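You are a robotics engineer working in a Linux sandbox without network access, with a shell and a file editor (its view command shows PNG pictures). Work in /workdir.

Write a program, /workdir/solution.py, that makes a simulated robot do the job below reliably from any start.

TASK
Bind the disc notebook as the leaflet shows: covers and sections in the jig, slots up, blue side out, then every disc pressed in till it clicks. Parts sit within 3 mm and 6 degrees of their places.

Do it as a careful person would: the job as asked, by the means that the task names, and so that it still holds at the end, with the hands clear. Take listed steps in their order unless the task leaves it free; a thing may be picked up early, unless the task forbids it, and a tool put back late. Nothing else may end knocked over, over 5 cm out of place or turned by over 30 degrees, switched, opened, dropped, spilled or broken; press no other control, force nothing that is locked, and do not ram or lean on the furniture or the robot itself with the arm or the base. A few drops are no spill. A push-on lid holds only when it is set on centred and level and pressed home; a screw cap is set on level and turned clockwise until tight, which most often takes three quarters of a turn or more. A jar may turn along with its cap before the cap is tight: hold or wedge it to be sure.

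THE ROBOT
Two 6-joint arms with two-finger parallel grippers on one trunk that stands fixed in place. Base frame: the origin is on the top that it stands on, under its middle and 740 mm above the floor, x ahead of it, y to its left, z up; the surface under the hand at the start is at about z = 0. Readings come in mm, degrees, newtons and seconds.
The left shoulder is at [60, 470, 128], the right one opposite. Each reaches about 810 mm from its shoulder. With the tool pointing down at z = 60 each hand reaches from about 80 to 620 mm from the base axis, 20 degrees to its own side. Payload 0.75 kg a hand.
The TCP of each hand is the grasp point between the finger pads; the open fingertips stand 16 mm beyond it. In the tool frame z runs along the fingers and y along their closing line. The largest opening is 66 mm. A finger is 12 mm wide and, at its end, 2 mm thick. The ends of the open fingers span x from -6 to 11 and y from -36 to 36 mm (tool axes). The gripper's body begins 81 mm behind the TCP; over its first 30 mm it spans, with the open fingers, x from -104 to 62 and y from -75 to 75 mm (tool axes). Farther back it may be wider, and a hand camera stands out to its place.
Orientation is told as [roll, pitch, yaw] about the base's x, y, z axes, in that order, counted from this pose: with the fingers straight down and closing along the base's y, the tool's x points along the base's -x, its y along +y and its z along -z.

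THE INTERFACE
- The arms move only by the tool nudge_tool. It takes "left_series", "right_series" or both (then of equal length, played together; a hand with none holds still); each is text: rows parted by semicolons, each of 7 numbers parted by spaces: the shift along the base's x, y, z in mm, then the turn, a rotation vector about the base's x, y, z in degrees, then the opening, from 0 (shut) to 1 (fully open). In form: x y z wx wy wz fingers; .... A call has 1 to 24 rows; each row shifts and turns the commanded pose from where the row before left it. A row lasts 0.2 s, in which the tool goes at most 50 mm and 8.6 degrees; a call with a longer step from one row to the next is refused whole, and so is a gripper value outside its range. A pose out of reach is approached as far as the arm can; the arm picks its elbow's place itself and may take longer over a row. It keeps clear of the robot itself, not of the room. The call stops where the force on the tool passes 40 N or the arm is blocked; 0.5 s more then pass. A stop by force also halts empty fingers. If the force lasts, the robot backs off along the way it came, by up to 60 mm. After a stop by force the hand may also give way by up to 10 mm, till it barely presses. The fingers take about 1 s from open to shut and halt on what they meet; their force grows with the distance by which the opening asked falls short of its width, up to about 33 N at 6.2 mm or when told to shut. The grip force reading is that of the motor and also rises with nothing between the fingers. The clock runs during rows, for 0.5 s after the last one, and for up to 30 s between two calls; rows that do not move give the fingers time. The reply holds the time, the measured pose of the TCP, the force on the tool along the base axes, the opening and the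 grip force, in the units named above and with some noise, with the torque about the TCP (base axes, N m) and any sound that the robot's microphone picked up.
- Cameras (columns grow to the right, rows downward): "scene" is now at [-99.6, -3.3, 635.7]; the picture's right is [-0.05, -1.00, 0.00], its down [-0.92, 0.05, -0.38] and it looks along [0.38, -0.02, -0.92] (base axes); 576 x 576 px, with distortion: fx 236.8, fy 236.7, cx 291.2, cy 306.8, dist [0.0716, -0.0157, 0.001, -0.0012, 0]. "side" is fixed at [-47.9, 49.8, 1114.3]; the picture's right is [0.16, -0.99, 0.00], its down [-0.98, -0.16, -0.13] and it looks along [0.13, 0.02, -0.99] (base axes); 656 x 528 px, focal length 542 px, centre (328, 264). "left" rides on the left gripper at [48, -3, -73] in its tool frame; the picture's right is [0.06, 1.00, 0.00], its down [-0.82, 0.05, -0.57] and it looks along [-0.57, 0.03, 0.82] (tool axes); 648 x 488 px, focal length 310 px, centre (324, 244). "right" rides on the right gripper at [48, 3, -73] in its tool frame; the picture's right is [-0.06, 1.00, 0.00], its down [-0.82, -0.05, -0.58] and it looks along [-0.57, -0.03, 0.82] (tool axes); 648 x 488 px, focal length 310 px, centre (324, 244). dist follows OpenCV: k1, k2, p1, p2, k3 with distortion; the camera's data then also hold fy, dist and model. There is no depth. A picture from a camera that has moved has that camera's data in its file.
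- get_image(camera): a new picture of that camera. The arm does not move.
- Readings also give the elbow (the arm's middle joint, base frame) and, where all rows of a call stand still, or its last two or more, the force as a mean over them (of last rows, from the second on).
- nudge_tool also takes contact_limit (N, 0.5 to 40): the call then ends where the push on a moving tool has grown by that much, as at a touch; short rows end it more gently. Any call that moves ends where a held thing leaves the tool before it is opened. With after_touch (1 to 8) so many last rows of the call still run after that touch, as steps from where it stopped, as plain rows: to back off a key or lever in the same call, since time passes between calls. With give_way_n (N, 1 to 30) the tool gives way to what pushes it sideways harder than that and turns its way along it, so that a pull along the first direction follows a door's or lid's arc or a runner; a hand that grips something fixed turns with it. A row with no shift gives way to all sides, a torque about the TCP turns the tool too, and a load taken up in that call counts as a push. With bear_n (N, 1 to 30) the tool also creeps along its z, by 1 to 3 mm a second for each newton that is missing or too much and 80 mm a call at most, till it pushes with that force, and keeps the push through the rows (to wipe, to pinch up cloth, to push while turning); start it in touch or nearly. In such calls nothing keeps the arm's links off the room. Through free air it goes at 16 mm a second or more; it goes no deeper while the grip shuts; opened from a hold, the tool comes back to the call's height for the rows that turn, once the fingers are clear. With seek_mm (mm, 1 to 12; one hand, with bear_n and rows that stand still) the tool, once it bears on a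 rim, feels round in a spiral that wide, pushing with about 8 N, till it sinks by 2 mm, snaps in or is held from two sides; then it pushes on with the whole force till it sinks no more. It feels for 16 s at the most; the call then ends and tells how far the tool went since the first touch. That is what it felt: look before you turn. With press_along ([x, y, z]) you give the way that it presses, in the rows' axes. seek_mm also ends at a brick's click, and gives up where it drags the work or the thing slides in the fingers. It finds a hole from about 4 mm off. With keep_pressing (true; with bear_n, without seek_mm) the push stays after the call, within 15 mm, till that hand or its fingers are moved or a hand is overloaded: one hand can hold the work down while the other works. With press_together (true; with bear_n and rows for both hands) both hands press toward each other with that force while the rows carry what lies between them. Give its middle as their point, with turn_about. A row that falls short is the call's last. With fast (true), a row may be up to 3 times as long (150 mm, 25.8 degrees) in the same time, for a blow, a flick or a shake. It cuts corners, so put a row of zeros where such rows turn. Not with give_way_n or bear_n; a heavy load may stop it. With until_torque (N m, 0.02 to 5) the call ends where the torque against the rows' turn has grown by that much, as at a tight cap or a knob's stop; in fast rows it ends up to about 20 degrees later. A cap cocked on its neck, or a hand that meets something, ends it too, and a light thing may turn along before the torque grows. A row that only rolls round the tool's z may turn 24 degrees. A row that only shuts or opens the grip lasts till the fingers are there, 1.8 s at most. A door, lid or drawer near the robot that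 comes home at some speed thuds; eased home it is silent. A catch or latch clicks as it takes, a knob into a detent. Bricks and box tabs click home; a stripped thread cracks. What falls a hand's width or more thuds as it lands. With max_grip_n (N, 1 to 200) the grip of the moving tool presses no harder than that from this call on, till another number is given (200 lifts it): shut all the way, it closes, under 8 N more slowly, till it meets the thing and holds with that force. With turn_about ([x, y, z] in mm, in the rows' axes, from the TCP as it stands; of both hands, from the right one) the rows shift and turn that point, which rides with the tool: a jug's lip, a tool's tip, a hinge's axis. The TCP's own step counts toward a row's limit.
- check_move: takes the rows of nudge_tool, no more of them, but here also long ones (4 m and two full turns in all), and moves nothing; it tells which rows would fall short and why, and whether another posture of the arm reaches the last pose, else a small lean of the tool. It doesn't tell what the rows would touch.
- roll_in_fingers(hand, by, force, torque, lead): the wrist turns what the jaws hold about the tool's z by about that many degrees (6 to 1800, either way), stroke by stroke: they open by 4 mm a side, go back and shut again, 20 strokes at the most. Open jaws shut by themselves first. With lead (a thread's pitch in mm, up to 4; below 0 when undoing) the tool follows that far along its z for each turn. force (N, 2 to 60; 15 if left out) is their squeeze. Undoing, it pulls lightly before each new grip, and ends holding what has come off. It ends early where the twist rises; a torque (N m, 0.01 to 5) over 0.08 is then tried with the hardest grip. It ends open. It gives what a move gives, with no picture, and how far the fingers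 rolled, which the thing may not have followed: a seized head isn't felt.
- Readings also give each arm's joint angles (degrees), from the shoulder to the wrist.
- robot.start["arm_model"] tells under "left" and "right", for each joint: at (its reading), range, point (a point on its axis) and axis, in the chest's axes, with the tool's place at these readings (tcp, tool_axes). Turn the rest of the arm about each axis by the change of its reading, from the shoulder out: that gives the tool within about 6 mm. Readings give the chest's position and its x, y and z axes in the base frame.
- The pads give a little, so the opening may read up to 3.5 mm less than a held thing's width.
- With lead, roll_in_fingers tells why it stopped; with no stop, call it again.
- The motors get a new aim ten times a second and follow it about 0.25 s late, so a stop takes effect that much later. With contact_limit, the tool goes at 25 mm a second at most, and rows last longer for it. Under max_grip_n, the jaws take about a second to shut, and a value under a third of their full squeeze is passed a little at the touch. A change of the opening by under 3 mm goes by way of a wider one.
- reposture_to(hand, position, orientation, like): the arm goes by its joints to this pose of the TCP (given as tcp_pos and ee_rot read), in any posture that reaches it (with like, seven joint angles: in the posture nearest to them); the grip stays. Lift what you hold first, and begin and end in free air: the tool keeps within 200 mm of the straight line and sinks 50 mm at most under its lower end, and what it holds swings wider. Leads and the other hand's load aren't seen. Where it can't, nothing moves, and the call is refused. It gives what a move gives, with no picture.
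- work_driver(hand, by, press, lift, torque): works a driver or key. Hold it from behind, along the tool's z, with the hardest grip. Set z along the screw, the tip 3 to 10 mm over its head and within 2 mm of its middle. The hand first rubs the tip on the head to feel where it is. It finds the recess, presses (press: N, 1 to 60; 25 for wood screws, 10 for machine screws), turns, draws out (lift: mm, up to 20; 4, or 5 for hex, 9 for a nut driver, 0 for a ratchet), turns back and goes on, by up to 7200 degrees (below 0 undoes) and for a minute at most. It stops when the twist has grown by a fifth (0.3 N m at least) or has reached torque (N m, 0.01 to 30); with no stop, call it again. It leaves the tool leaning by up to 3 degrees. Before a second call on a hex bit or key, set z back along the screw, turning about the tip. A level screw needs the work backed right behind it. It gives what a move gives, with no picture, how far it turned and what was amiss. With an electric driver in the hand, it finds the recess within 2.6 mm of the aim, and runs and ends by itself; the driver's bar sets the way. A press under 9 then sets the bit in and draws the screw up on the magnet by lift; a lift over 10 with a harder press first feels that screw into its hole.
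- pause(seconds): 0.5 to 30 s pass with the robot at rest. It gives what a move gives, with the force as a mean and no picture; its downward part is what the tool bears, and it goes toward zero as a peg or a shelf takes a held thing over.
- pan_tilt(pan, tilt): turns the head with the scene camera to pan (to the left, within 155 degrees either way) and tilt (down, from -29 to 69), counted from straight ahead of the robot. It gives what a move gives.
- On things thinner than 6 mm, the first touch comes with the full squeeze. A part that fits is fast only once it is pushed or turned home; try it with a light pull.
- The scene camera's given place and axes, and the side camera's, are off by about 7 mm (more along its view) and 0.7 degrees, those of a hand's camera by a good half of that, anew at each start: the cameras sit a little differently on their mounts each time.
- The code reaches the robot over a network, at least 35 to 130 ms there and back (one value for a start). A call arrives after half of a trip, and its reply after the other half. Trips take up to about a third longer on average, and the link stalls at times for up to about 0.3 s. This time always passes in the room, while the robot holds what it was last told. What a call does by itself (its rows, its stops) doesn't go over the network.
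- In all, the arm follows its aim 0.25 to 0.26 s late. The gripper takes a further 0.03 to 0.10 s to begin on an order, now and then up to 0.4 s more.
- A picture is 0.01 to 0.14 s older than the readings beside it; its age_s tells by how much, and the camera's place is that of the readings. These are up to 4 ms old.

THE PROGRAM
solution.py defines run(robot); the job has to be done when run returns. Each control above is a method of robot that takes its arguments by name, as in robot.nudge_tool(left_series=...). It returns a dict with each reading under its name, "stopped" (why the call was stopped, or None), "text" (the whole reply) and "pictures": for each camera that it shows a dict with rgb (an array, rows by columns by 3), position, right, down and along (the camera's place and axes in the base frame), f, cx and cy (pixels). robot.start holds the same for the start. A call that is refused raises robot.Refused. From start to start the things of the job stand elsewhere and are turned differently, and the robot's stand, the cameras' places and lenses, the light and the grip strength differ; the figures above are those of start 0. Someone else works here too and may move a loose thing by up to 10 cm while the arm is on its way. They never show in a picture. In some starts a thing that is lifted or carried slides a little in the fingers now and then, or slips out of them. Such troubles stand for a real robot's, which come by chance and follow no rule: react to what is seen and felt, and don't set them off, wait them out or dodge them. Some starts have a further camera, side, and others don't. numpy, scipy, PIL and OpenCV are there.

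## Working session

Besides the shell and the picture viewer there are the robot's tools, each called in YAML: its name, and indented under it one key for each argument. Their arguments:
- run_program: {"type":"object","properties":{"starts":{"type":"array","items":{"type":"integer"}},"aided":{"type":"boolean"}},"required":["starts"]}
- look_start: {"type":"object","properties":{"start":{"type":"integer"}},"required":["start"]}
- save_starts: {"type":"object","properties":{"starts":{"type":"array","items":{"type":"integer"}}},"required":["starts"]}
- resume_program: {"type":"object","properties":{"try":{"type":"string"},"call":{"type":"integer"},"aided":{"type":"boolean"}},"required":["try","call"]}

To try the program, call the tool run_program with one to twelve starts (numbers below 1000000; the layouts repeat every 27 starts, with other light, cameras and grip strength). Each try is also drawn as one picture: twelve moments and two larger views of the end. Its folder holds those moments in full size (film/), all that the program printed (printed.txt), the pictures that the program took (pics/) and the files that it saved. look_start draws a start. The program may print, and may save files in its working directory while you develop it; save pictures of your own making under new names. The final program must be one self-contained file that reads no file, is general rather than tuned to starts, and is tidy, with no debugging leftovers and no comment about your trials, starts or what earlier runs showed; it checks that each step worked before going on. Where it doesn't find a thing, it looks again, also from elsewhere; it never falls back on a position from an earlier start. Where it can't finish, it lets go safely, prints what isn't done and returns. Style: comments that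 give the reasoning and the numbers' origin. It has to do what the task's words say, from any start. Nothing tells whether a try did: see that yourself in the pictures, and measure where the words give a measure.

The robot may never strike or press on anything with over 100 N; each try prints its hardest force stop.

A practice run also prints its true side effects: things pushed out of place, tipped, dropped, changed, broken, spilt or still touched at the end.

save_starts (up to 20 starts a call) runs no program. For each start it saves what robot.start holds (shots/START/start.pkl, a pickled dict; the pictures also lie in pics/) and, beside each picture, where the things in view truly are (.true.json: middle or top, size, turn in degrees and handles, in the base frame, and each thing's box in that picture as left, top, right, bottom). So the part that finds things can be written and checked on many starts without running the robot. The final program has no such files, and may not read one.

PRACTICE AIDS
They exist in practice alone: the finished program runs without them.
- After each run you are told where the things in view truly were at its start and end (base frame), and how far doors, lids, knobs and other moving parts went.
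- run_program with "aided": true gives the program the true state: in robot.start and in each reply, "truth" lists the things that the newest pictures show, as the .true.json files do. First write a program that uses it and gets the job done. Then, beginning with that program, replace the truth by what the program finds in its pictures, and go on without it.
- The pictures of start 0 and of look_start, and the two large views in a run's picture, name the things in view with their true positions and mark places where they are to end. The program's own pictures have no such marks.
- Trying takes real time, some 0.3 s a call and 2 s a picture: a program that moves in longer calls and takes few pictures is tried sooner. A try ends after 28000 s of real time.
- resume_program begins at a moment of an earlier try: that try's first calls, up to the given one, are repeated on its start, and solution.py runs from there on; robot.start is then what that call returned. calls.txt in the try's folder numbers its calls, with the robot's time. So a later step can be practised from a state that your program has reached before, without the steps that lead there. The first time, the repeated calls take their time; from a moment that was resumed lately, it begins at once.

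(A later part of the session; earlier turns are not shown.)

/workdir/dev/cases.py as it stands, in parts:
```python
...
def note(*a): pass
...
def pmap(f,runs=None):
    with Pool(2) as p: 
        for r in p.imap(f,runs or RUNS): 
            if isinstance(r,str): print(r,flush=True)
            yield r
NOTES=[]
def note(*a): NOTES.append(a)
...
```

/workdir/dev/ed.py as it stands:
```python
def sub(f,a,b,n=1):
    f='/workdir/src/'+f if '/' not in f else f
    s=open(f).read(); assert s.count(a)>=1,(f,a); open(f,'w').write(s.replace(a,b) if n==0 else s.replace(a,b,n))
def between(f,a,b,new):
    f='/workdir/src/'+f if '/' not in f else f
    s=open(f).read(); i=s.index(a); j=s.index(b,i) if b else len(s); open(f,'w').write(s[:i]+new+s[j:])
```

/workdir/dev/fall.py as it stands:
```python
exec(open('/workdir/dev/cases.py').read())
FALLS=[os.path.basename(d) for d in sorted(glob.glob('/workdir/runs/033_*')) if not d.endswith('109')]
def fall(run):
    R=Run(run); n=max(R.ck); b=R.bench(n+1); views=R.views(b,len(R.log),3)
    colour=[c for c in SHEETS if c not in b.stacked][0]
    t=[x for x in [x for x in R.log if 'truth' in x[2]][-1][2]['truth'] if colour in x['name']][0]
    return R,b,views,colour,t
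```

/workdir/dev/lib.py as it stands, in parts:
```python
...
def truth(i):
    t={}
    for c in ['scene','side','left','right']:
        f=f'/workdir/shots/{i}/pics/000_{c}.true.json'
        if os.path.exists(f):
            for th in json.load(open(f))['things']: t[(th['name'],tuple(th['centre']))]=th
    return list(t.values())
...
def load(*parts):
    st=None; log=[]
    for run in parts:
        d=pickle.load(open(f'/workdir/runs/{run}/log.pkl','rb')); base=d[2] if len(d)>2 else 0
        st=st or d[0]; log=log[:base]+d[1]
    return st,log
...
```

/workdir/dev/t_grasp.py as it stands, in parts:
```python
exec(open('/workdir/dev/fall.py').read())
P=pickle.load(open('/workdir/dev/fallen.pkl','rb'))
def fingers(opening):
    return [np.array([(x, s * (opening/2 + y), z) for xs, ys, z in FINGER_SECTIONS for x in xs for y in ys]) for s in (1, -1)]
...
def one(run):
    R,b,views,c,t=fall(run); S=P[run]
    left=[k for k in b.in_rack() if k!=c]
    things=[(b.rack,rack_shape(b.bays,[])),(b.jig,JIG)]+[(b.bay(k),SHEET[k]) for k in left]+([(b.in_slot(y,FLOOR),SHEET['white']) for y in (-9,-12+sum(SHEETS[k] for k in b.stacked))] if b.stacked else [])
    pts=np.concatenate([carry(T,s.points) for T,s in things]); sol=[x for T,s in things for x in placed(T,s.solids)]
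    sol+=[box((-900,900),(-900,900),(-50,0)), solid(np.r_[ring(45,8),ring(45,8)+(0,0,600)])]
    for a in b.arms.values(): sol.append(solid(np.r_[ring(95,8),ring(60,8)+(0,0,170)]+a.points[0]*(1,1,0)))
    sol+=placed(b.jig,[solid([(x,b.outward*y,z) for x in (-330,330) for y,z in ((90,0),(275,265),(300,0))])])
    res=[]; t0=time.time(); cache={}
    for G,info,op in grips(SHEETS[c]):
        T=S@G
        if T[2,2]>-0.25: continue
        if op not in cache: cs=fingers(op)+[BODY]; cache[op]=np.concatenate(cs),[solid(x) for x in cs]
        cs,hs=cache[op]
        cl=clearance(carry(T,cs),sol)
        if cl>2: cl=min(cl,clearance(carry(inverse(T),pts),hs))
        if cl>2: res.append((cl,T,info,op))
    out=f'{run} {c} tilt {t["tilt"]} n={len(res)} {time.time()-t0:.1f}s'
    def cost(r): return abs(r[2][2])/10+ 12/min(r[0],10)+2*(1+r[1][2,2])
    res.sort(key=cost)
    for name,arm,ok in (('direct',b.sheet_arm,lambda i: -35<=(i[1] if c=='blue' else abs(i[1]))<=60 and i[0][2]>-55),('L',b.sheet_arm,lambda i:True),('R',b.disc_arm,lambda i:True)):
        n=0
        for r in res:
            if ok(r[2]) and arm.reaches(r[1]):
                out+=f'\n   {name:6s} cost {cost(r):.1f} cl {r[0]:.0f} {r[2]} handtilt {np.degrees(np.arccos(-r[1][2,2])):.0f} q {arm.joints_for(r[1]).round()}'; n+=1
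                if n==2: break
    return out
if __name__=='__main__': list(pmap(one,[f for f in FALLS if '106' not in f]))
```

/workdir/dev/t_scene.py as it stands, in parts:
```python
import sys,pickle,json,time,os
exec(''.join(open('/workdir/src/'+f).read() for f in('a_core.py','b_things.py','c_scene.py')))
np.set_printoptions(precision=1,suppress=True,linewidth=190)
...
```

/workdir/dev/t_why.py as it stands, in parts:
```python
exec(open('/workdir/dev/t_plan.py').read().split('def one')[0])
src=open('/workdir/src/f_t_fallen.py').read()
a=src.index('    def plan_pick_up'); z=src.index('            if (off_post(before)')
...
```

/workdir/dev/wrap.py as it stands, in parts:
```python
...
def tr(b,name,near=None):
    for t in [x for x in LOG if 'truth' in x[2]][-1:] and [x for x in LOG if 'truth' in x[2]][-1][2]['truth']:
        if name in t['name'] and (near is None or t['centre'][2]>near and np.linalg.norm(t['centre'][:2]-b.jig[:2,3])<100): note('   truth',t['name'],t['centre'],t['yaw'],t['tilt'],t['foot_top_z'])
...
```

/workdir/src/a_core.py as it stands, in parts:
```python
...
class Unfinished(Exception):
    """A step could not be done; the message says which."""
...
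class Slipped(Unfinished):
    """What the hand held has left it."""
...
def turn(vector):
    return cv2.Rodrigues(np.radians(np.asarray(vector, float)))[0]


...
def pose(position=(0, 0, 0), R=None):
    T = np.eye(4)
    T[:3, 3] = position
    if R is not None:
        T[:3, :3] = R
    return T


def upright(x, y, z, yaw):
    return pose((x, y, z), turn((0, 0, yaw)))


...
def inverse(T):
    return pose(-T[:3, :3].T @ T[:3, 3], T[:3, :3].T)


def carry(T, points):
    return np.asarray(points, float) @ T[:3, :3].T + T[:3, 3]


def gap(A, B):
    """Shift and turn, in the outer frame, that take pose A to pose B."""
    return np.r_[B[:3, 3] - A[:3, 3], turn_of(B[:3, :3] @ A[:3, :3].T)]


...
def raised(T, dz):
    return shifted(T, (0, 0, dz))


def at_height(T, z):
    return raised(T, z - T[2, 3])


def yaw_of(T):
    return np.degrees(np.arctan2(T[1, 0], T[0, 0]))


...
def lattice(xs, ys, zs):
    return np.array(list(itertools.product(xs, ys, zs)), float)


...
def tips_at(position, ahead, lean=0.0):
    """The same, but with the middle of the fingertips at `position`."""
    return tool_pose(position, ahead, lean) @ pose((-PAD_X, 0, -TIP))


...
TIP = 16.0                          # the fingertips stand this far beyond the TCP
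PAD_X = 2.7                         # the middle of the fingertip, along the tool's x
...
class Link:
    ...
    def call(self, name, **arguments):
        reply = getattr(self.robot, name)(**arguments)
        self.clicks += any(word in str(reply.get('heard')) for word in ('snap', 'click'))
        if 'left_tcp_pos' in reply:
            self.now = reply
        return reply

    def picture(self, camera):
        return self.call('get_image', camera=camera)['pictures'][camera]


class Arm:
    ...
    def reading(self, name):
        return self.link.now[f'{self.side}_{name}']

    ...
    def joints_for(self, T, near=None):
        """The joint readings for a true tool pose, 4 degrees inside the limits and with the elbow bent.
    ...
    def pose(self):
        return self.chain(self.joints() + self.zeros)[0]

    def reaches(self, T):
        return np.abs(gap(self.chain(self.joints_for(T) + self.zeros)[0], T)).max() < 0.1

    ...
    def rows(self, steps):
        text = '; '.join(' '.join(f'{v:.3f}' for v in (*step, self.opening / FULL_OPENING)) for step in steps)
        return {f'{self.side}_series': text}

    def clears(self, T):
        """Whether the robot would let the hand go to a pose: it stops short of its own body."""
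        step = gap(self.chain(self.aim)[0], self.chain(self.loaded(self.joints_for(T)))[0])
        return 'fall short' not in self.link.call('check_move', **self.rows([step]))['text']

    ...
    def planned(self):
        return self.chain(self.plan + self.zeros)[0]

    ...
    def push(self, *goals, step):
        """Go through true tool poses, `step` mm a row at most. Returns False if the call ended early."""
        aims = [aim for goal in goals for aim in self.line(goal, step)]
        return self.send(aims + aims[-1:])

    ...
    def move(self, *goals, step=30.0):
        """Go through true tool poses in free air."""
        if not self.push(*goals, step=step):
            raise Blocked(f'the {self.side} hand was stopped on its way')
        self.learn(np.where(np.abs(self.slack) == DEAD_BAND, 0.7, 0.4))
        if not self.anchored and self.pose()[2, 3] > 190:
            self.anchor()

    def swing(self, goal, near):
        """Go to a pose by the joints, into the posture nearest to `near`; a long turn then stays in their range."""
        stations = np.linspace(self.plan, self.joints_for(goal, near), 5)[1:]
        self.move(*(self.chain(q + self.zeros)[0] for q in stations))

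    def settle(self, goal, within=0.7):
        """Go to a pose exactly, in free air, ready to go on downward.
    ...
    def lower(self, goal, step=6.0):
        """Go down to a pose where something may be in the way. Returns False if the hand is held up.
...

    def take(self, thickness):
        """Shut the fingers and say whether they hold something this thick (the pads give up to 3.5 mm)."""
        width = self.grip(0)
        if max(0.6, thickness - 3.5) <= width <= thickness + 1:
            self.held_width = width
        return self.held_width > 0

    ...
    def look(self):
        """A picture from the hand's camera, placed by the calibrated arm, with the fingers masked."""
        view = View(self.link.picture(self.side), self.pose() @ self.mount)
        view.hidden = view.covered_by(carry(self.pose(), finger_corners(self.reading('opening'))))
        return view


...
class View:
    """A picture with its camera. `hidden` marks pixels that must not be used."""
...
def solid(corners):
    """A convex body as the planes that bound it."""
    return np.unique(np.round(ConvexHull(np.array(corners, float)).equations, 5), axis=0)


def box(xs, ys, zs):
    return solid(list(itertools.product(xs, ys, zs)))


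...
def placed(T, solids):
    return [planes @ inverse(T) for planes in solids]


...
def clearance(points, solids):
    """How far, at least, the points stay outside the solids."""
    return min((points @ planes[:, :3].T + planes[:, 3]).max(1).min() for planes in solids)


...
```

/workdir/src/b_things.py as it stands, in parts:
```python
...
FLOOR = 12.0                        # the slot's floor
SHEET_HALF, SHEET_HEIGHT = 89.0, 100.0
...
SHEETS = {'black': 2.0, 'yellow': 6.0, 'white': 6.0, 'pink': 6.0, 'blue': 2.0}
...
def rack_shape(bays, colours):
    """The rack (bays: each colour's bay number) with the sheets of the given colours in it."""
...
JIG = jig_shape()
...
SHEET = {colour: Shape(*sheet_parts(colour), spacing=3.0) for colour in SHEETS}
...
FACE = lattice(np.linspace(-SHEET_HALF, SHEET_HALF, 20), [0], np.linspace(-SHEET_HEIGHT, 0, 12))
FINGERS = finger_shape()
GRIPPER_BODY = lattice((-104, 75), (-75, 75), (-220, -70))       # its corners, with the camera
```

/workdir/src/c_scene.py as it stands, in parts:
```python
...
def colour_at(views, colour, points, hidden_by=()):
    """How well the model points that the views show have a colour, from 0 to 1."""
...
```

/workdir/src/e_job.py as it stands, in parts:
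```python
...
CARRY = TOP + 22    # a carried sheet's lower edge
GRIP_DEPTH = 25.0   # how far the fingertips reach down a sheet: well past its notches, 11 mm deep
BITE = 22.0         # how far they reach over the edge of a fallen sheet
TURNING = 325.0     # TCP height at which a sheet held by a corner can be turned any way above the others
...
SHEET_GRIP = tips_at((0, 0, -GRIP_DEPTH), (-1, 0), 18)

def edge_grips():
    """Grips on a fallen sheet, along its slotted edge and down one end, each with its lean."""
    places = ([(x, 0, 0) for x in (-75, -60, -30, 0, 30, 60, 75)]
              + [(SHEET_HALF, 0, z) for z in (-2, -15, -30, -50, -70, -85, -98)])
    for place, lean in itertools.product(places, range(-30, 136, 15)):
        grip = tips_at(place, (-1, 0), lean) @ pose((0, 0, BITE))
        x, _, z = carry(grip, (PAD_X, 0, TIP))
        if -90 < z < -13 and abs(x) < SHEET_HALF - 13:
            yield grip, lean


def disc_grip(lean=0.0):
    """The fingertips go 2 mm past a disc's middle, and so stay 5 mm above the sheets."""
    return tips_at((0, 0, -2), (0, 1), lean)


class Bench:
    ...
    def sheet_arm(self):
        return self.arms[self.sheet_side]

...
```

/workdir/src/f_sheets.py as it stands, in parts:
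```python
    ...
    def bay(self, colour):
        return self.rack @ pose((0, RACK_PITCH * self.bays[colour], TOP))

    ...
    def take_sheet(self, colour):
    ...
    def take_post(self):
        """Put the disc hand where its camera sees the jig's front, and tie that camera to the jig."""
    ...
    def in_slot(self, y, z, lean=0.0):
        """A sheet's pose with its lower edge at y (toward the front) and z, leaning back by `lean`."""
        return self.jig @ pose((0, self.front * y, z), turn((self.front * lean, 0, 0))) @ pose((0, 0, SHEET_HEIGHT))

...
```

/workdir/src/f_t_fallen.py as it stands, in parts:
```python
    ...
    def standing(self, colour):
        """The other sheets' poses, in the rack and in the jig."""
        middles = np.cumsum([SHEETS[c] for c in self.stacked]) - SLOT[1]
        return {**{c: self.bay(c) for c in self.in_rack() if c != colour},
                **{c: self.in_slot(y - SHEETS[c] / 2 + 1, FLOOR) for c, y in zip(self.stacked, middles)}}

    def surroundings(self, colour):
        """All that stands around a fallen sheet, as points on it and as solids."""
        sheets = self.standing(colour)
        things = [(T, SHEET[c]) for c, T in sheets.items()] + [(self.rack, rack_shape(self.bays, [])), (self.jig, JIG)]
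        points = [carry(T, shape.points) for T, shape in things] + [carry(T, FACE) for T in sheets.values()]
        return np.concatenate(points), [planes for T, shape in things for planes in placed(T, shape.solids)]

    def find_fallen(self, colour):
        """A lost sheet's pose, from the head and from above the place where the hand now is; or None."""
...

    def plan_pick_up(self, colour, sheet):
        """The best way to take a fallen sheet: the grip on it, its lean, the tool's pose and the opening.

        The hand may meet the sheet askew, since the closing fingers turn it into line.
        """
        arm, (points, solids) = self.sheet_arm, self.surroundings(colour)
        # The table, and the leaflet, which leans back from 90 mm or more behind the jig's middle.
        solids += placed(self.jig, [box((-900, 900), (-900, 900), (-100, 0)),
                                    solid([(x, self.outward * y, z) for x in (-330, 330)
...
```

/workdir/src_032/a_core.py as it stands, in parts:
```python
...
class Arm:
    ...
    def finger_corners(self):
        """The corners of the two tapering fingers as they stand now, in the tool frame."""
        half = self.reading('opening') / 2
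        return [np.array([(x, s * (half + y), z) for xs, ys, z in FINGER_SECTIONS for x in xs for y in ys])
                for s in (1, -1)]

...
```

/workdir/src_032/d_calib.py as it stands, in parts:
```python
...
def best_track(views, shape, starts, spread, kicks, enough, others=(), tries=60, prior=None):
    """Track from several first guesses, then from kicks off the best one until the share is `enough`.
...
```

View /workdir/start0/pics/000_side.png

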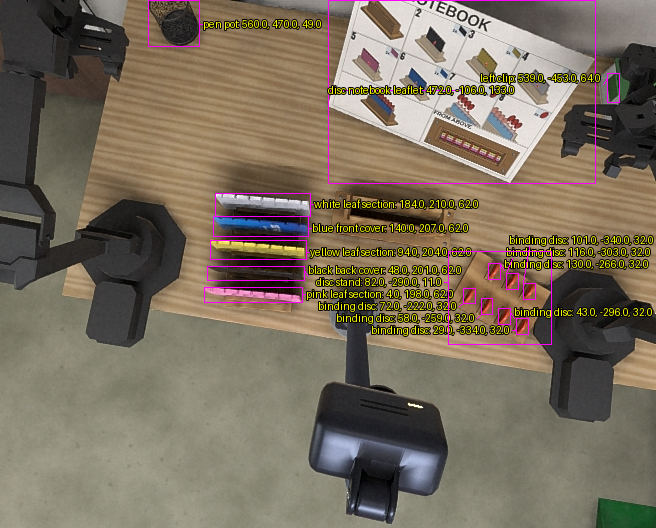

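View /workdir/pics/z110.png

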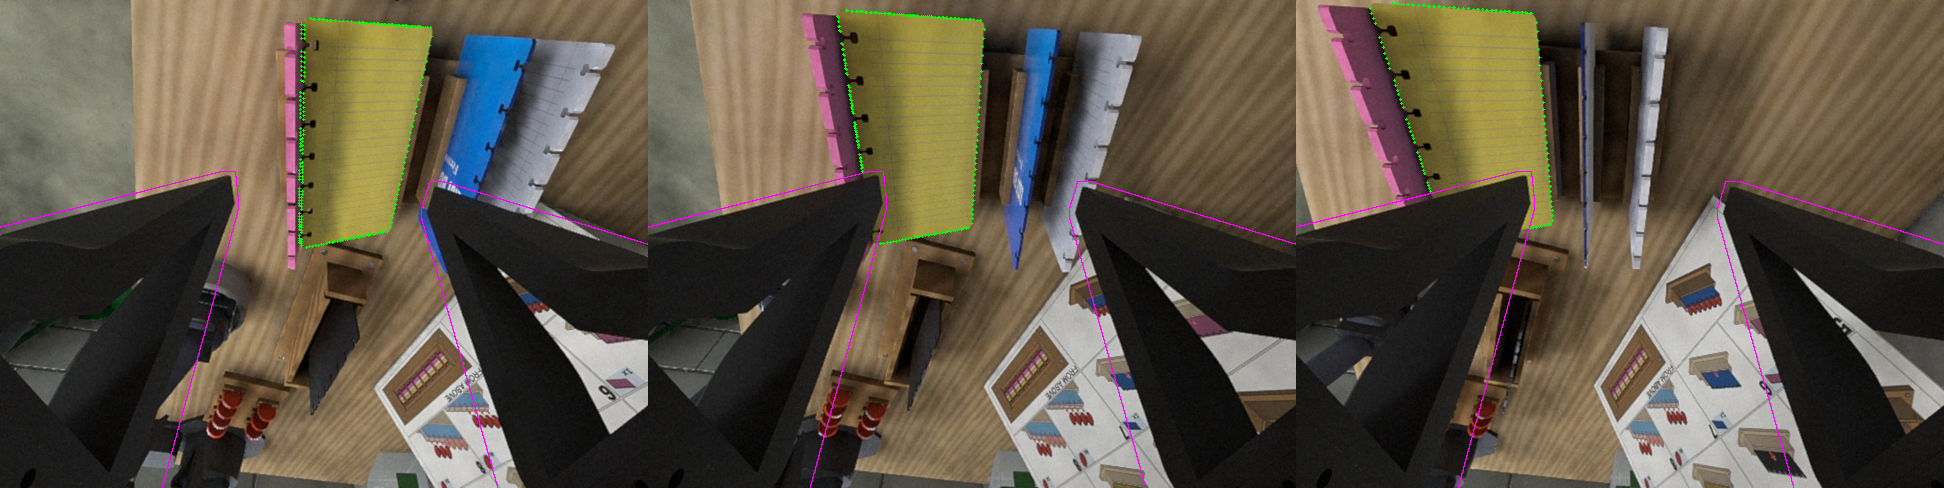

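```bash
cd /workdir; cp -r src src_036; cat dev/ed.py; sed -n '/^def best_track/,/^def /p' src/d_calib.py src/c_scene.py src/a_core.py| head -40; sed -n '/def put_back/,/def withdraw/p' src/g_discs.py; python3 - <<'EOF'
exec(open('/workdir/dev/lib.py').read())
seen={}
for i in range(27):
    try: T=truth(i)
    except Exception as e: continue
    for t in T:
        n=t['name']
        if any(k in n for k in ('disc','cover','section','jig','rack')) and 'leaflet' not in n: continue
        seen.setdefault(n,[]).append((i,*np.round(t['centre']).astype(int).tolist(),t.get('size')))
for n,v in seen.items(): print(n,[x[:4] for x in v][:27],v[0][4])
EOF
```

```text
def sub(f,a,b,n=1):
    f='/workdir/src/'+f if '/' not in f else f
    s=open(f).read(); assert s.count(a)>=1,(f,a); open(f,'w').write(s.replace(a,b) if n==0 else s.replace(a,b,n))
def between(f,a,b,new):
    f='/workdir/src/'+f if '/' not in f else f
    s=open(f).read(); i=s.index(a); j=s.index(b,i) if b else len(s); open(f,'w').write(s[:i]+new+s[j:])
def best_track(views, shape, starts, spread, kicks, enough, others=(), tries=60, prior=None):
    """Track from several first guesses, then from kicks off the best one until the share is `enough`.

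    Parallel edges a few millimetres apart trap a single fit; a kick of that size frees it. With a
    `prior`, a fit far from that pose has to be clearly better to count.
    """
    def attempt(T):
        return track(views, shape, T, spread, (8, 6, 4, 3, 2, 2), others, prior)

    def merit(fit):
        drift = 0 if prior is None else np.linalg.norm(gap(np.eye(4), inverse(prior) @ fit.T) / spread)
        return fit.share - 0.02 * drift

    best = max(map(attempt, starts), key=merit)
    for kick in np.random.default_rng(0).normal(size=(tries, 6)):
        if best.share >= enough:
            break
        best = max(best, attempt(best.T @ twist(kick * kicks)), key=merit)
    return best


def lock_on_jig(view, guess):
    def put_back(self, arm):
        """Set the held part down where it was taken."""
        grip, lift = self.source
        self.rise(arm)
        arm.move(raised(grip, arm.planned()[2, 3] - grip[2, 3]), step=25)
        arm.settle(raised(grip, lift), 1.0)
        arm.lower(grip)

    def withdraw(self):
disc notebook leaflet [(0, 472, -106, 133), (2, 422, 38, 133), (3, 393, -125, 133), (4, 454, -97, 133), (5, 407, 18, 133), (6, 441, 47, 133), (7, 414, -153, 133), (8, 411, 89, 133), (9, 390, 74, 133), (10, 476, 7, 133), (11, 391, -37, 133), (13, 449, 36, 133), (14, 466, -146, 133), (15, 455, 17, 133), (16, 451, -52, 133), (18, 469, -119, 133), (19, 432, -33, 133), (20, 408, -107, 133), (21, 429, -28, 133), (22, 374, -106, 133), (23, 460, -167, 133), (24, 458, 18, 133), (26, 426, -99, 133)] [420.0, 193.0, 265.0]
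pen pot [(0, 560, 470, 49), (1, 510, 470, 49), (5, 510, 520, 49), (7, 560, 470, 49), (17, 460, 470, 49), (20, 560, 470, 49)] [80.0, 80.0, 98.0]
left clip [(0, 539, -453, 64), (1, 489, -453, 64), (2, 490, -403, 64), (3, 539, -453, 64), (4, 539, -453, 64), (5, 490, -403, 64), (6, 539, -453, 64), (8, 489, -403, 64), (9, 539, -403, 64), (10, 540, -403, 64), (11, 489, -403, 64), (13, 540, -453, 64), (14, 540, -453, 64), (15, 539, -453, 64), (16, 539, -453, 64), (17, 440, -453, 64), (18, 539, -453, 64), (19, 540, -453, 64), (21, 489, -403, 64), (22, 490, -453, 64), (23, 539, -453, 64), (24, 539, -453, 64), (25, 489, -403, 64), (26, 539, -453, 64)] None
box lid [(1, 510, -550, 78), (8, 510, -500, 78), (17, 460, -550, 78), (25, 510, -500, 78)] [191.0, 111.0, 6.0]
clip box [(8, 510, -500, 38), (17, 460, -550, 38), (25, 510, -500, 38)] [187.0, 107.0, 75.0]
right clip [(25, 531, -597, 64)] None
```

```bash
cd /workdir; python3 - <<'EOF'
exec(open('dev/ed.py').read())
between('e_job.py','def edge_grips():','def disc_grip','''def on_edge(quarters):
    """A sheet turned in its plane by so many quarter turns, with the middle of its lower edge at the origin."""
    middle = pose((0, 0, SHEET_HALF if quarters % 2 else SHEET_HEIGHT / 2), turn((0, -90 * quarters, 0)))
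    return middle @ pose((0, 0, SHEET_HEIGHT / 2))


def edge_grip(quarters, along, lean):
    """The tool's pose on the upper edge of such a sheet, `along` it from -1 at one corner to 1 at the other."""
    half, height = (SHEET_HEIGHT / 2, 2 * SHEET_HALF) if quarters % 2 else (SHEET_HALF, SHEET_HEIGHT)
    return tips_at((along * (half - BITE), 0, height - BITE), (-1, 0), lean)


''')
sub('e_job.py','BITE = 22.0 ','BITE = 24.0 ')
sub('a_core.py','''    def take(self, thickness):''','''    def limit_grip(self, force):
        self.link.call('nudge_tool', **self.rows([np.zeros(6)]), max_grip_n=force)

    def take(self, thickness):''')
between('f_t_fallen.py','    def plan_pick_up',None,'''    def room_gauge(self, colour):
        """A function of the tool's pose and opening: how far the hand then stays from all but the fallen sheet."""
        (points, solids), side = self.surroundings(colour), np.sign(self.sheet_arm.points[0, 1])
        # The table, and the leaflet, which leans back from 90 mm or more behind the jig's middle.
        solids += placed(self.jig, [box((-900, 900), (-900, 900), (-100, 0)),
                                    solid([(x, self.outward * y, z) for x in (-330, 330)
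                                           for y, z in ((90, 0), (275, 265), (300, 0))])])

        def room(T, opening):
            # The robot does not keep its forearm off the head's post, so the wrist stays before or beside that.
            x, y, _ = carry(T, (0, 0, -200))
            hand = [finger_corners(opening).reshape(-1, 3), GRIPPER_BODY]
            return min(np.hypot(max(x, 0), max(side * y, 0)) - 70, clearance(carry(T, np.concatenate(hand)), solids),
                       clearance(carry(inverse(T), points), [solid(corners) for corners in hand]))
        return room

    def plan_pick_up(self, colour, sheet):
        """The best way to take a fallen sheet: the grip (see edge_grip), the tool's path and the opening.

        The hand may meet the sheet askew, with one fingertip on its upper face. The path then lifts
        the gripped edge about the opposite one, until the sheet is in line with the fingers.
        """
        arm, room, options = self.sheet_arm, self.room_gauge(colour), []
        grips = itertools.product((0, 1, -1, 2), np.linspace(-1, 1, 5), range(-45, 46, 15))
        # Only the blue cover's two faces differ, so any other sheet may go in turned end for end.
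        for grip, spin, skew in itertools.product(grips, (0,) if colour == 'blue' else (0, 180), range(-60, 61, 10)):
            base, tool = sheet @ upright(0, 0, 0, spin) @ inverse(on_edge(grip[0])), edge_grip(*grip)
            hand = base[:3, :3] @ turn((skew, 0, 0)) @ tool[:3, :3]
            inside = carry(inverse(tool) @ on_edge(grip[0]), FACE)[:, 2].min() < GRIPPER_BODY[:, 2].max()
            if hand[2, 2] > -0.4 or inside:
                continue
            # The middle of the bite, set deep enough for the upper fingertip to land before the other pushes.
            middle = carry(tool, (PAD_X, 0, TIP)) + (0, skew / 12, BITE / 2)
            offset = hand @ carry(inverse(tool), middle * (1, 0, 1))
            path = [pose(carry(base, turn((tilt, 0, 0)) @ middle) - offset, hand) for tilt in np.linspace(0, skew, 5)]
            opening = SHEETS[colour] + 14 + 0.3 * abs(skew)
            spare = room(path[0], opening)
            if spare > 3:
                # In line with the sheet, with room to spare, from above, and with few grips to follow.
                cost = ((skew / 30) ** 2 + 15 / min(spare, 12) + 3 * hand[2, 2] + abs(grip[0]) / 2
                        + abs(grip[1]) / 4 + abs(grip[2]) / 90)
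                options.append((cost, grip, path, opening, spin, skew))
        note('options', len(options))
        for cost, grip, path, opening, spin, skew in sorted(options, key=lambda option: option[0]):
            before = path[0] @ pose((0, 0, -45))
            passed = path + [raised(T, rise) for T in (before, path[-1]) for rise in range(0, 101, 20)]
            if (all(room(T, opening) > 3 for T in passed)
                    and all(arm.reaches(T) and arm.clears(T) for T in (path[0], path[-1], before))):
                note('plan', cost, grip, spin, skew, 'entry', path[0][:3, 3], path[0][:3, 2], opening,
                     room(path[0], opening), arm.joints_for(path[0]))
                return grip, path, opening
        raise Unfinished(f'the {colour} sheet has fallen where the hand cannot take it')

    def pick_up(self, colour, sheet, path):
        """Close the open fingers on a fallen sheet, and lift it high above the rest. The hand may end empty."""
        arm, before = self.sheet_arm, path[0] @ pose((0, 0, -45))
        posture, opening = arm.joints_for(path[0]), arm.opening
        arm.move(at_height(arm.planned(), TURNING))
        arm.swing(at_height(before, TURNING), posture)
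        arm.move(raised(before, 60))
        if arm.lower(before, 10):
            arm.settle(before, 1.5)
            # The calibration holds less well for a tipped hand, so its own camera has the last word.
            fit = best_track([arm.look()], SHEET[colour], [sheet], (5, 5, 5, 2, 2, 2), (4, 4, 4, 1, 1, 1), 0.85,
                             self.surroundings(colour)[1], tries=20, prior=sheet)
            note('last look', gap(sheet, fit.T), fit.share)
            if fit.share > 0.55:
                path = [fit.T @ inverse(sheet) @ T for T in path]
            # A hard grip on a sheet that lies askew between the pads would lever against the rack.
            arm.limit_grip(10)
            try:
                if arm.lower(path[0]) and arm.grip(0) > 0.6:
                    note('taken', gap(path[0], arm.pose()), arm.reading('opening'))
                    arm.look(); tr(self, colour)
                    arm.push(*path[1:], raised(path[-1], 10), step=10)
            finally:
                arm.limit_grip(200)
            if not arm.take(SHEETS[colour]):
                note('missed', arm.reading('opening'))
                arm.grip(opening)
                arm.move(arm.planned() @ pose((0, 0, -45)), step=10)
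            arm.look(); note('lifted', arm.reading('opening')); tr(self, colour)
        arm.move(raised(arm.planned(), 40), at_height(arm.planned(), TURNING), step=20)

    def bare_spot(self, colour, grips, view):
        """A frame on the bare table in front of the sheet arm, where it can hold a standing sheet by these grips."""
        arm, room = self.sheet_arm, self.room_gauge(colour)
        ground = np.concatenate([lattice(np.arange(-100, 101, 10), (-30, 0, 30), [0])]
                                + [carry(grip, lattice(np.arange(-100, 81, 20), (-70, 0, 70), [-90])) * (1, 1, 0)
                                   for grip in grips])
        spots = [upright(x, y * np.sign(arm.points[0, 1]), 0, yaw)
                 for x, y, yaw in lattice((300, 270, 330, 360), (440, 400, 480), (180, 135, 225, 90, 270))]
        for spot in sorted(spots, key=lambda T: -round(colour_at([view], 'wood', carry(T, ground)), 1)):
            goals = [spot @ grip for grip in grips]
            if (all(room(T, 12) > 20 for T in goals + [spot @ edge_grip(0, 0, 0) @ pose((x, 0, 0)) for x in (-20, 20)])
                    and all(arm.reaches(T) and arm.reaches(at_height(T, TURNING)) and arm.clears(T) for T in goals)):
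                note('spot', spot[:2, 3], yaw_of(spot), colour_at([view], 'wood', carry(spot, ground)))
                return spot
        raise Unfinished(f'there is no room on the table to take a new grip on the {colour} sheet')

    def regrip(self, colour, held, wanted, view):
        """Stand the held sheet on the table, and slide the barely open fingers along it to another grip."""
        arm, spot = self.sheet_arm, self.bare_spot(colour, (held, wanted), view)
        arm.swing(at_height(spot @ held, TURNING), arm.at)
        arm.move(raised(spot @ held, 30), step=20)
        arm.push(raised(spot @ held, -5), step=6)
        note('stood', gap(spot @ held, arm.pose()), arm.reading('contact_force'))
        arm.look(); tr(self, colour)
        arm.grip(SHEETS[colour] + 6)
        arm.move(spot @ held, spot @ wanted, step=8)
        if not arm.take(SHEETS[colour]):
            arm.grip(20)
            raise Slipped(f'the {colour} sheet fell over')
        self.source = spot @ wanted, 50
        arm.look(); note('regripped', arm.reading('opening')); tr(self, colour)
        arm.move(at_height(arm.planned(), TURNING), step=25)

    def recover_sheet(self, colour):
        """Take a lost sheet up again, from its bay if it has dropped back in, or else from where it lies."""
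        arm, (sheet, wide) = self.sheet_arm, self.find_fallen(colour)
        if sheet is None or np.abs(gap(np.eye(4), inverse(self.bay(colour)) @ sheet))[1:].max() < 8:
            self.take_post()
            self.take_sheet(colour)
            return
        (quarters, along, lean), path, arm.opening = self.plan_pick_up(colour, sheet)
        self.source = path[0], 100
        try:
            self.pick_up(colour, sheet, path)
            if arm.held_width:
                # The turn is made out in front of the arm, away from the robot's post.
                arm.move(pose((270, 0.5 * arm.points[0, 1], TURNING), arm.planned()[:3, :3]), step=25)
                # A grip across a corner serves both its edges, so each one brings the sheet a quarter turn on.
                while quarters:
                    way = np.sign(quarters)
                    self.regrip(colour, edge_grip(quarters, along, lean), edge_grip(quarters, -way, -45 * way), wide)
                    quarters, along, lean = quarters - way, way, 45 * way
                self.regrip(colour, edge_grip(0, along, lean), on_edge(0) @ SHEET_GRIP, wide)
                arm.swing(self.in_slot(0, CARRY + 20) @ pose((250, 0, 0)) @ SHEET_GRIP, arm.at)
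                self.source = self.bay(colour) @ SHEET_GRIP, CARRY - FLOOR
        except Blocked:
            raise Unfinished(f'the hand was stopped in taking up the fallen {colour} sheet') from None
        self.take_post()
''')
EOF
cat > dev/t_plan.py <<'EOF'
exec(open('/workdir/dev/fall.py').read())
P=pickle.load(open('/workdir/dev/fallen.pkl','rb'))
def cl(arm,T):
    pts=carry(T,np.r_[lattice(np.linspace(-104,62,6),np.linspace(-75,75,6),(-81,-111)),lattice((-35,35),(-35,35),(-150,-200)),[(0,0,16)]])
    return ((np.linalg.norm(pts[:,:2]-arm.points[0,:2],axis=1)>75)|(pts[:,2]>200)).all() and (np.linalg.norm(pts[:,:2],axis=1)>30).all()
def one(run):
    R,b,views,c,t=fall(run); S=P[run]; NOTES.clear(); arm=b.sheet_arm; arm.clears=lambda T:cl(arm,T); t0=time.time()
    wide=View([x for x in R.log if x[0]=='get_image' and x[1]['camera']=='scene'][0][2]['pictures']['scene'])
    try:
        (q,al,le),path,op=b.plan_pick_up(c,S); note(f'{time.time()-t0:.1f}s')
        while q:
            w=np.sign(q); b.bare_spot(c,(edge_grip(q,al,le),edge_grip(q,-w,-45*w)),wide); q,al,le=q-w,w,45*w
        b.bare_spot(c,(edge_grip(0,al,le),on_edge(0)@SHEET_GRIP),wide)
    except Unfinished as e: note(str(e))
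    return f'{run} {c} {t["tilt"]} {time.time()-t0:.1f}s '+' '.join(str(np.round(x,1)) if not isinstance(x,str) else x for n in NOTES for x in n)
if __name__=='__main__': list(pmap(one,[f for f in FALLS if '106' not in f]))
EOF
time python3 dev/t_plan.py
```

```text
033_start100 black 43 3.1s options 858 plan -1.3 [ 0.00  0.00 30.00] 0 0 entry [204.80 130.50 134.20] [-0.10  0.20 -1.00] 16.0 13.2 [ 68.60  13.30  91.60  -1.40  86.90 -19.50] 1.4s spot [300.00 480.00] 135.0 1.0
033_start101 black 61 5.4s options 99 plan 2.6 [  1.00   0.00 -15.00] 180 -50 entry [110.10 171.00  66.90] [-0.20  0.60 -0.80] 31.0 10.0 [  79.10   24.00   97.50    2.50   99.40 -115.20] 1.7s spot [330.00 480.00] 90.0 0.9 spot [360.00 440.00] 90.0 1.0
033_start102 yellow 90 1.4s options 7 the yellow sheet has fallen where the hand cannot take it
033_start103 pink 31 3.2s options 212 plan -0.3 [ 0.00  1.00 30.00] 180 10 entry [ 72.80 151.60  91.90] [-0.20  0.60 -0.80] 23.0 10.2 [ 83.20  21.70  94.70   6.40  99.50 155.20] 1.4s spot [300.00 440.00] 90.0 1.0
033_start105 pink 32 4.6s options 8 plan 5.7 [  1.00   1.00 -15.00] 0 60 entry [148.50 270.80  62.00] [-0.40 -0.60 -0.70] 38.0 5.3 [  26.40   -9.60  149.70   51.50   63.40 -158.90] 1.3s spot [300.00 440.00] -90.0 1.0 spot [300.00 440.00] 90.0 1.0
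033_start107 yellow 23 3.2s options 512 plan -1.4 [  0.00  -0.50 -15.00] 0 0 entry [204.40  98.50 144.40] [-0.00 -0.10 -1.00] 20.0 20.9 [ 67.30   5.60  99.70   1.80  69.50 -22.60] 1.4s spot [300.00 480.00] 135.0 1.0
033_start108 pink 116 4.6s options 15 plan 3.8 [ 1.00  0.50 15.00] 0 -50 entry [222.50 287.90  30.90] [-0.10 -0.60 -0.80] 35.0 5.9 [ 18.50  -8.90 153.50  63.10  44.20 -12.00] 1.3s spot [300.00 440.00] -90.0 1.0 spot [300.00 440.00] 90.0 1.0
033_start110 yellow 68 2.7s options 90 the yellow sheet has fallen where the hand cannot take it
033_start111 yellow 66 2.8s options 70 plan 0.7 [ 0.00 -1.00 15.00] 0 40 entry [166.30  77.30  57.90] [ 0.30  0.20 -0.90] 32.0 17.2 [ 85.90  21.50  96.70 -24.40  72.70  17.70] 1.2s spot [300.00 480.00] 180.0 0.9
033_start112 blue 38 2.2s options 177 plan -0.9 [0.00 1.00 0.00] 0 -20 entry [227.90 223.30  92.30] [-0.30 -0.00 -0.90] 22.0 18.9 [ 46.30   2.10 116.50  15.10  74.60 -18.30] 0.6s spot [300.00 440.00] 180.0 1.0
real	0m17.710s
user	0m31.336s
sys	0m2.607s
```

```bash
cd /workdir; cat > dev/t_why.py <<'EOF'
exec(open('/workdir/dev/t_plan.py').read().split('def one')[0])
src=open('/workdir/src/f_t_fallen.py').read()
a=src.index('    def plan_pick_up'); z=src.index('            if spare > 3')
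exec('class B2(Bench):\n'+src[a:z]+'''            if carry(inverse(self.rack),path[0][:3,3])[0]<0: ALL.append((grip,spin,skew,path,opening))
''')
for run in FALLS:
    if run[-3:] not in sys.argv[1:]: continue
    ALL=[]
    R,b,views,c,t=fall(run); arm=b.sheet_arm; arm.clears=lambda T:cl(arm,T); print(run, 'rack',b.rack[:2,3],yaw_of(b.rack),'jig',b.jig[:2,3],yaw_of(b.jig),carry(P[run],lattice((-89,89),[0],(0,-100))).round().astype(int).tolist()); b.__class__=B2; b.plan_pick_up(c,P[run])
    sheets=b.standing(c); things={**{k:(T,SHEET[k]) for k,T in sheets.items()},'rack':(b.rack,rack_shape(b.bays,[])),'jig':(b.jig,JIG)}
    room=b.room_gauge(c); rows=[]
    for grip,spin,skew,path,op in ALL:
        T=path[0]; hand={'f':finger_corners(op).reshape(-1,3),'b':GRIPPER_BODY}; x,y,_=carry(T,(0,0,-200)); d={'post':np.hypot(max(x,0),max(y,0))-70}
        r=room(T,op)
        if r<-12: continue
        for k,(S,sh) in things.items():
            for h,cs in hand.items():
                pts=np.r_[sh.points,FACE] if k in SHEETS else sh.points
                d[k+h]=min(clearance(carry(T,cs),placed(S,sh.solids)),clearance(carry(inverse(T)@S,pts),[solid(cs)]))
        before=T@pose((0,0,-45))
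        rows.append((r,f'{r:.0f} {np.array(grip)} {spin} {skew} z {T[:3,2]} '+' '.join(f'{k}={v:.0f}' for k,v in sorted(d.items(),key=lambda kv:kv[1])[:3])+f' before {room(before,op):.0f} end {room(path[-1],op):.0f}'))
    for _,s in sorted(rows,key=lambda r:-r[0])[:14]: print('  ',s)
EOF
python3 dev/t_why.py 102 110 | cut -c1-200
```

```text
033_start102 rack [119.06 265.11] 96.81399054369913 jig [161.41   3.66] 90.26465538611212 [[54, 133, 45], [154, 134, 44], [53, 311, 45], [153, 312, 44]]
   4 [  1.00   0.50 -15.00] 180 -60 z [ 0.25  0.49 -0.84] pinkb=4 blackb=5 jigb=5 before -15 end 52
   4 [  0.00  -1.00 -15.00] 0 40 z [ 0.73  0.27 -0.63] pinkf=4 pinkb=12 rackf=23 before 15 end 4
   4 [  0.00  -1.00 -15.00] 0 50 z [ 0.61  0.27 -0.74] pinkf=4 pinkb=7 rackf=23 before 15 end 9
   3 [ 0.00  1.00 15.00] 180 -30 z [ 0.83  0.27 -0.49] pinkf=3 pinkb=19 rackf=23 before 15 end 3
   3 [ 0.00  1.00 15.00] 180 -40 z [ 0.73  0.27 -0.63] pinkf=3 pinkb=12 rackf=23 before 15 end 3
   3 [  0.00  -1.00 -15.00] 0 60 z [ 0.47  0.26 -0.84] pinkb=3 pinkf=4 rackf=23 before 15 end 28
   3 [ 0.00  1.00 15.00] 180 -50 z [ 0.61  0.27 -0.74] pinkf=3 pinkb=7 rackf=23 before 15 end 9
   3 [ 0.00  1.00 15.00] 180 -60 z [ 0.47  0.26 -0.84] pinkf=3 pinkb=3 rackf=23 before 15 end 29
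   0 [ 1.00 -1.00  0.00] 180 -60 z [-0.01  0.50 -0.86] jigb=0 pinkf=15 post=19 before 11 end 45
   0 [ 1.00 -0.50  0.00] 180 -60 z [-0.01  0.50 -0.86] jigb=0 blackb=6 jigf=18 before 6 end 53
   -1 [  0.00  -1.00 -15.00] 0 30 z [ 0.83  0.27 -0.49] pinkf=4 pinkb=19 rackf=23 before 15 end 4
   -1 [-1.00  0.50 45.00] 0 60 z [ 0.70  0.36 -0.62] pinkf=-1 post=3 pinkb=3 before -14 end 49
   -2 [-1.00  1.00 45.00] 0 60 z [ 0.70  0.36 -0.62] pinkf=-2 post=2 pinkb=13 before -14 end 45
   -3 [  1.00   0.00 -15.00] 180 -60 z [ 0.25  0.49 -0.84] post=-3 pinkb=8 jigb=9 before -26 end 59
033_start110 rack [143.76 269.26] 104.41989941242336 jig [149.79   0.47] 89.38552052361321 [[80, 164, 79], [169, 187, 41], [36, 336, 81], [125, 360, 43]]Traceback (most recent call last):
  File "/workdir/dev/t_why.py", line 9, in <module>
    R,b,views,c,t=fall(run); arm=b.sheet_arm; arm.clears=lambda T:cl(arm,T); print(run, 'rack',b.rack[:2,3],yaw_of(b.rack),'jig',b.jig[:2,3],yaw_of(b.jig),carry(P[run],lattice((-89,89),[0],(0,-100))).round().astype(int).tolist()); b.__class__=B2; b.plan_pick_up(c,P[run])
                                                                                                                                                                                                                                                       ~~~~~~~~~~~~~~^^^^^^^^^^
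  File "<string>", line 8, in plan_pick_up
  File "<string>", line 1595, in room_gauge
  File "<string>", line 1556, in surroundings
  File "<string>", line 643, in rack_shape
  File "<string>", line 632, in block_parts
TypeError: 'list' object is not callable
```

```bash
cd /workdir; grep -n "GRIPPER_BODY" src/*.py; python3 - <<'EOF'
exec(open('dev/ed.py').read())
sub('b_things.py',"GRIPPER_BODY = lattice((-104, 75), (-75, 75), (-220, -70))       # its corners, with the camera",
"""GRIPPER_BODY = lattice((-104, 62), (-75, 75), (-220, -81))       # its corners, in the tool frame
HAND_CAMERA = lattice((25, 75), (-25, 25), (-120, -68))""")
import re
s=open('src/f_t_fallen.py').read()
s=re.sub(r'(?<![\w\'] )\bpath\b(?=[\[,\) ])',r'route',s)
s=s.replace('for T in path]','for T in route]').replace('= path +','= route +')
s=s.replace("hand = [finger_corners(opening).reshape(-1, 3), GRIPPER_BODY]","hand = [finger_corners(opening).reshape(-1, 3), GRIPPER_BODY, HAND_CAMERA]")
s=s.replace("< GRIPPER_BODY[:, 2].max()","< HAND_CAMERA[:, 2].max()")
open('src/f_t_fallen.py','w').write(s)
s=open('dev/t_why.py').read().replace('path','route').replace("'b':GRIPPER_BODY","'b':GRIPPER_BODY,'c':HAND_CAMERA"); open('dev/t_why.py','w').write(s)
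s=open('dev/t_plan.py').read().replace('path','route'); open('dev/t_plan.py','w').write(s)
EOF
grep -n "path\|route" src/f_t_fallen.py | cut -c1-150; python3 dev/t_why.py 102 110 | cut -c1-200; python3 dev/t_plan.py
```

```text
src/b_things.py:123:GRIPPER_BODY = lattice((-104, 75), (-75, 75), (-220, -70))       # its corners, with the camera
src/f_t_fallen.py:61:            hand = [finger_corners(opening).reshape(-1, 3), GRIPPER_BODY]
src/f_t_fallen.py:78:            inside = carry(inverse(tool) @ on_edge(grip[0]), FACE)[:, 2].min() < GRIPPER_BODY[:, 2].max()
67:        """The best way to take a fallen sheet: the grip (see edge_grip), the tool's path and the opening.
69:        The hand may meet the sheet askew, with one fingertip on its upper face. The path then lifts
84:            route = [pose(carry(base, turn((tilt, 0, 0)) @ middle) - offset, hand) for tilt in np.linspace(0, skew, 5)]
86:            spare = room(route[0], opening)
91:                options.append((cost, grip, route, opening, spin, skew))
93:        for cost, grip, route, opening, spin, skew in sorted(options, key=lambda option: option[0]):
94:            before = route[0] @ pose((0, 0, -45))
95:            passed = route + [raised(T, rise) for T in (before, route[-1]) for rise in range(0, 101, 20)]
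97:                    and all(arm.reaches(T) and arm.clears(T) for T in (route[0], route[-1], before))):
98:                note('plan', cost, grip, spin, skew, 'entry', route[0][:3, 3], route[0][:3, 2], opening,
99:                     room(route[0], opening), arm.joints_for(route[0]))
100:                return grip, route, opening
103:    def pick_up(self, colour, sheet, route):
105:        arm, before = self.sheet_arm, route[0] @ pose((0, 0, -45))
106:        posture, opening = arm.joints_for(route[0]), arm.opening
117:                route = [fit.T @ inverse(sheet) @ T for T in route]
121:                if arm.lower(route[0]) and arm.grip(0) > 0.6:
122:                    note('taken', gap(route[0], arm.pose()), arm.reading('opening'))
124:                    arm.push(*route[1:], raised(route[-1], 10), step=10)
174:        (quarters, along, lean), route, arm.opening = self.plan_pick_up(colour, sheet)
175:        self.source = route[0], 100
177:            self.pick_up(colour, sheet, route)
033_start102 rack [119.06 265.11] 96.81399054369913 jig [161.41   3.66] 90.26465538611212 [[54, 133, 45], [154, 134, 44], [53, 311, 45], [153, 312, 44]]
   8 [ 1.00 -1.00  0.00] 180 -60 z [-0.01  0.50 -0.86] jigb=8 pinkf=15 jigc=17 before 11 end 45
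   6 [ 1.00 -0.50  0.00] 180 -60 z [-0.01  0.50 -0.86] blackc=6 jigb=8 jigc=17 before 12 end 53
   4 [  0.00  -1.00 -15.00] 0 40 z [ 0.73  0.27 -0.63] pinkf=4 pinkc=10 pinkb=23 before 15 end 4
   4 [  0.00  -1.00 -15.00] 0 30 z [ 0.83  0.27 -0.49] pinkf=4 pinkc=20 rackf=23 before 15 end 4
   4 [  0.00  -1.00 -15.00] 0 50 z [ 0.61  0.27 -0.74] pinkf=4 pinkc=5 pinkb=18 before 15 end 9
   4 [  1.00   0.50 -15.00] 180 -60 z [ 0.25  0.49 -0.84] blackc=4 post=7 jigf=7 before -15 end 52
   3 [ 0.00  1.00 15.00] 180 -30 z [ 0.83  0.27 -0.49] pinkf=3 rackf=23 pinkb=30 before 15 end 3
   3 [ 0.00  1.00 15.00] 180 -40 z [ 0.73  0.27 -0.63] pinkf=3 pinkb=23 rackf=23 before 15 end 3
   3 [ 0.00  1.00 15.00] 180 -50 z [ 0.61  0.27 -0.74] pinkf=3 pinkb=18 rackf=23 before 15 end 9
   3 [ 0.00  1.00 15.00] 180 -60 z [ 0.47  0.26 -0.84] pinkf=3 pinkb=14 rackf=23 before 15 end 29
   1 [  0.00  -1.00 -15.00] 0 60 z [ 0.47  0.26 -0.84] pinkc=1 pinkf=4 pinkb=14 before 15 end 28
   -1 [-1.00  0.00 45.00] 0 60 z [ 0.70  0.36 -0.62] pinkf=-1 post=3 pinkb=5 before -14 end 50
   -1 [-1.00  0.50 45.00] 0 60 z [ 0.70  0.36 -0.62] pinkf=-1 post=3 pinkb=14 before -14 end 49
   -2 [ 1.00 -1.00  0.00] 180 -50 z [-0.01  0.65 -0.76] jigb=-2 post=9 jigc=11 before 8 end 35
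033_start110 rack [143.76 269.26] 104.41989941242336 jig [149.79   0.47] 89.38552052361321 [[80, 164, 79], [169, 187, 41], [36, 336, 81], [125, 360, 43]]
   -1 [  1.00   1.00 -45.00] 180 -50 z [ 0.32  0.56 -0.77] pinkb=-1 blackb=-0 pinkf=3 before 5 end 31
   -2 [  1.00   0.00 -30.00] 180 -40 z [ 0.08  0.71 -0.70] blackc=-2 blackb=-2 jigb=-1 before 3 end 48
   -2 [  1.00  -0.50 -30.00] 180 -40 z [ 0.08  0.71 -0.70] pinkf=-2 blackc=-2 jigb=2 before 10 end 47
   -3 [  1.00   0.50 -45.00] 180 -40 z [ 0.33  0.65 -0.68] pinkf=-3 jigb=-0 blackc=3 before -22 end 35
   -4 [  1.00   1.00 -45.00] 180 -60 z [ 0.32  0.46 -0.83] blackb=-4 pinkb=-2 pinkf=3 before 8 end 43
   -4 [  1.00   0.50 -45.00] 180 -60 z [ 0.32  0.46 -0.83] pinkf=-4 rackf=1 blackb=6 before 1 end 50
   -4 [-1.00 -0.50 45.00] 0 60 z [ 0.32  0.46 -0.83] blackb=-4 pinkf=-4 pinkc=-3 before 2 end 50
   -4 [  1.00  -0.50 -30.00] 180 -50 z [ 0.06  0.60 -0.80] pinkf=-4 blackb=6 rackf=14 before 8 end 53
   -4 [  1.00   0.50 -45.00] 180 -50 z [ 0.32  0.56 -0.77] pinkf=-4 rackf=3 pinkb=9 before -5 end 37
   -5 [  1.00   0.00 -30.00] 180 -50 z [ 0.06  0.60 -0.80] blackb=-5 pinkf=5 rackf=7 before 4 end 44
   -5 [  1.00   1.00 -45.00] 180 -40 z [ 0.33  0.65 -0.68] jigb=-5 blackc=-2 pinkb=2 before -11 end 25
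   -5 [-1.00  0.50 30.00] 0 60 z [ 0.06  0.47 -0.88] blackb=-5 pinkf=-5 rackf=13 before 7 end 60
   -6 [  1.00  -0.50 -30.00] 180 -60 z [ 0.06  0.47 -0.88] pinkf=-6 blackb=2 rackf=13 before 6 end 59
   -8 [  1.00   0.50 -45.00] 180 -30 z [ 0.35  0.73 -0.59] jigb=-8 post=-4 pinkf=-3 before -34 end 10
033_start100 black 43 3.1s options 892 plan -1.3 [ 0.00  0.00 30.00] 0 0 entry [204.80 130.50 134.20] [-0.10  0.20 -1.00] 16.0 13.2 [ 68.60  13.30  91.60  -1.40  86.90 -19.50] 1.6s spot [300.00 480.00] 135.0 1.0
033_start101 black 61 5.6s options 118 plan 2.2 [-1.00  0.00 30.00] 0 40 entry [111.50 170.30  67.00] [ 0.10  0.70 -0.70] 28.0 8.3 [ 86.90  25.50  97.00  -9.90 101.10  65.00] 2.0s spot [300.00 480.00] 180.0 1.0 there is no room on the table to take a new grip on the black sheet
033_start102 yellow 90 1.6s options 9 the yellow sheet has fallen where the hand cannot take it
033_start103 pink 31 3.2s options 220 plan -0.3 [ 0.00  1.00 30.00] 180 10 entry [ 72.80 151.60  91.90] [-0.20  0.60 -0.80] 23.0 10.2 [ 83.20  21.70  94.70   6.40  99.50 155.20] 1.5s spot [300.00 440.00] 90.0 1.0
033_start105 pink 32 4.9s options 9 plan 5.7 [  1.00   1.00 -15.00] 0 60 entry [148.50 270.80  62.00] [-0.40 -0.60 -0.70] 38.0 5.3 [  26.40   -9.60  149.70   51.50   63.40 -158.90] 1.5s spot [300.00 440.00] -90.0 1.0 spot [300.00 440.00] 90.0 1.0
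033_start107 yellow 23 3.1s options 545 plan -1.4 [  0.00  -0.50 -15.00] 0 0 entry [204.40  98.50 144.40] [-0.00 -0.10 -1.00] 20.0 20.9 [ 67.30   5.60  99.70   1.80  69.50 -22.60] 1.6s spot [300.00 480.00] 135.0 1.0
033_start108 pink 116 5.1s options 21 plan 3.8 [ 1.00  0.50 15.00] 0 -50 entry [222.50 287.90  30.90] [-0.10 -0.60 -0.80] 35.0 5.9 [ 18.50  -8.90 153.50  63.10  44.20 -12.00] 1.4s spot [300.00 440.00] -90.0 1.0 spot [300.00 440.00] 90.0 1.0
033_start110 yellow 68 3.5s options 115 the yellow sheet has fallen where the hand cannot take it
033_start111 yellow 66 4.7s options 93 plan 0.5 [-1.00  0.00 15.00] 180 -30 entry [155.10 222.80  90.10] [ 0.20 -0.60 -0.80] 29.0 12.9 [ 69.00 -31.50 154.70   1.10  20.30 109.30] 1.4s spot [360.00 480.00] 135.0 1.0 there is no room on the table to take a new grip on the yellow sheet
033_start112 blue 38 2.3s options 183 plan -0.9 [0.00 1.00 0.00] 0 -20 entry [227.90 223.30  92.30] [-0.30 -0.00 -0.90] 22.0 22.0 [ 46.30   2.10 116.50  15.10  74.60 -18.30] 0.7s spot [300.00 440.00] 180.0 1.0
```

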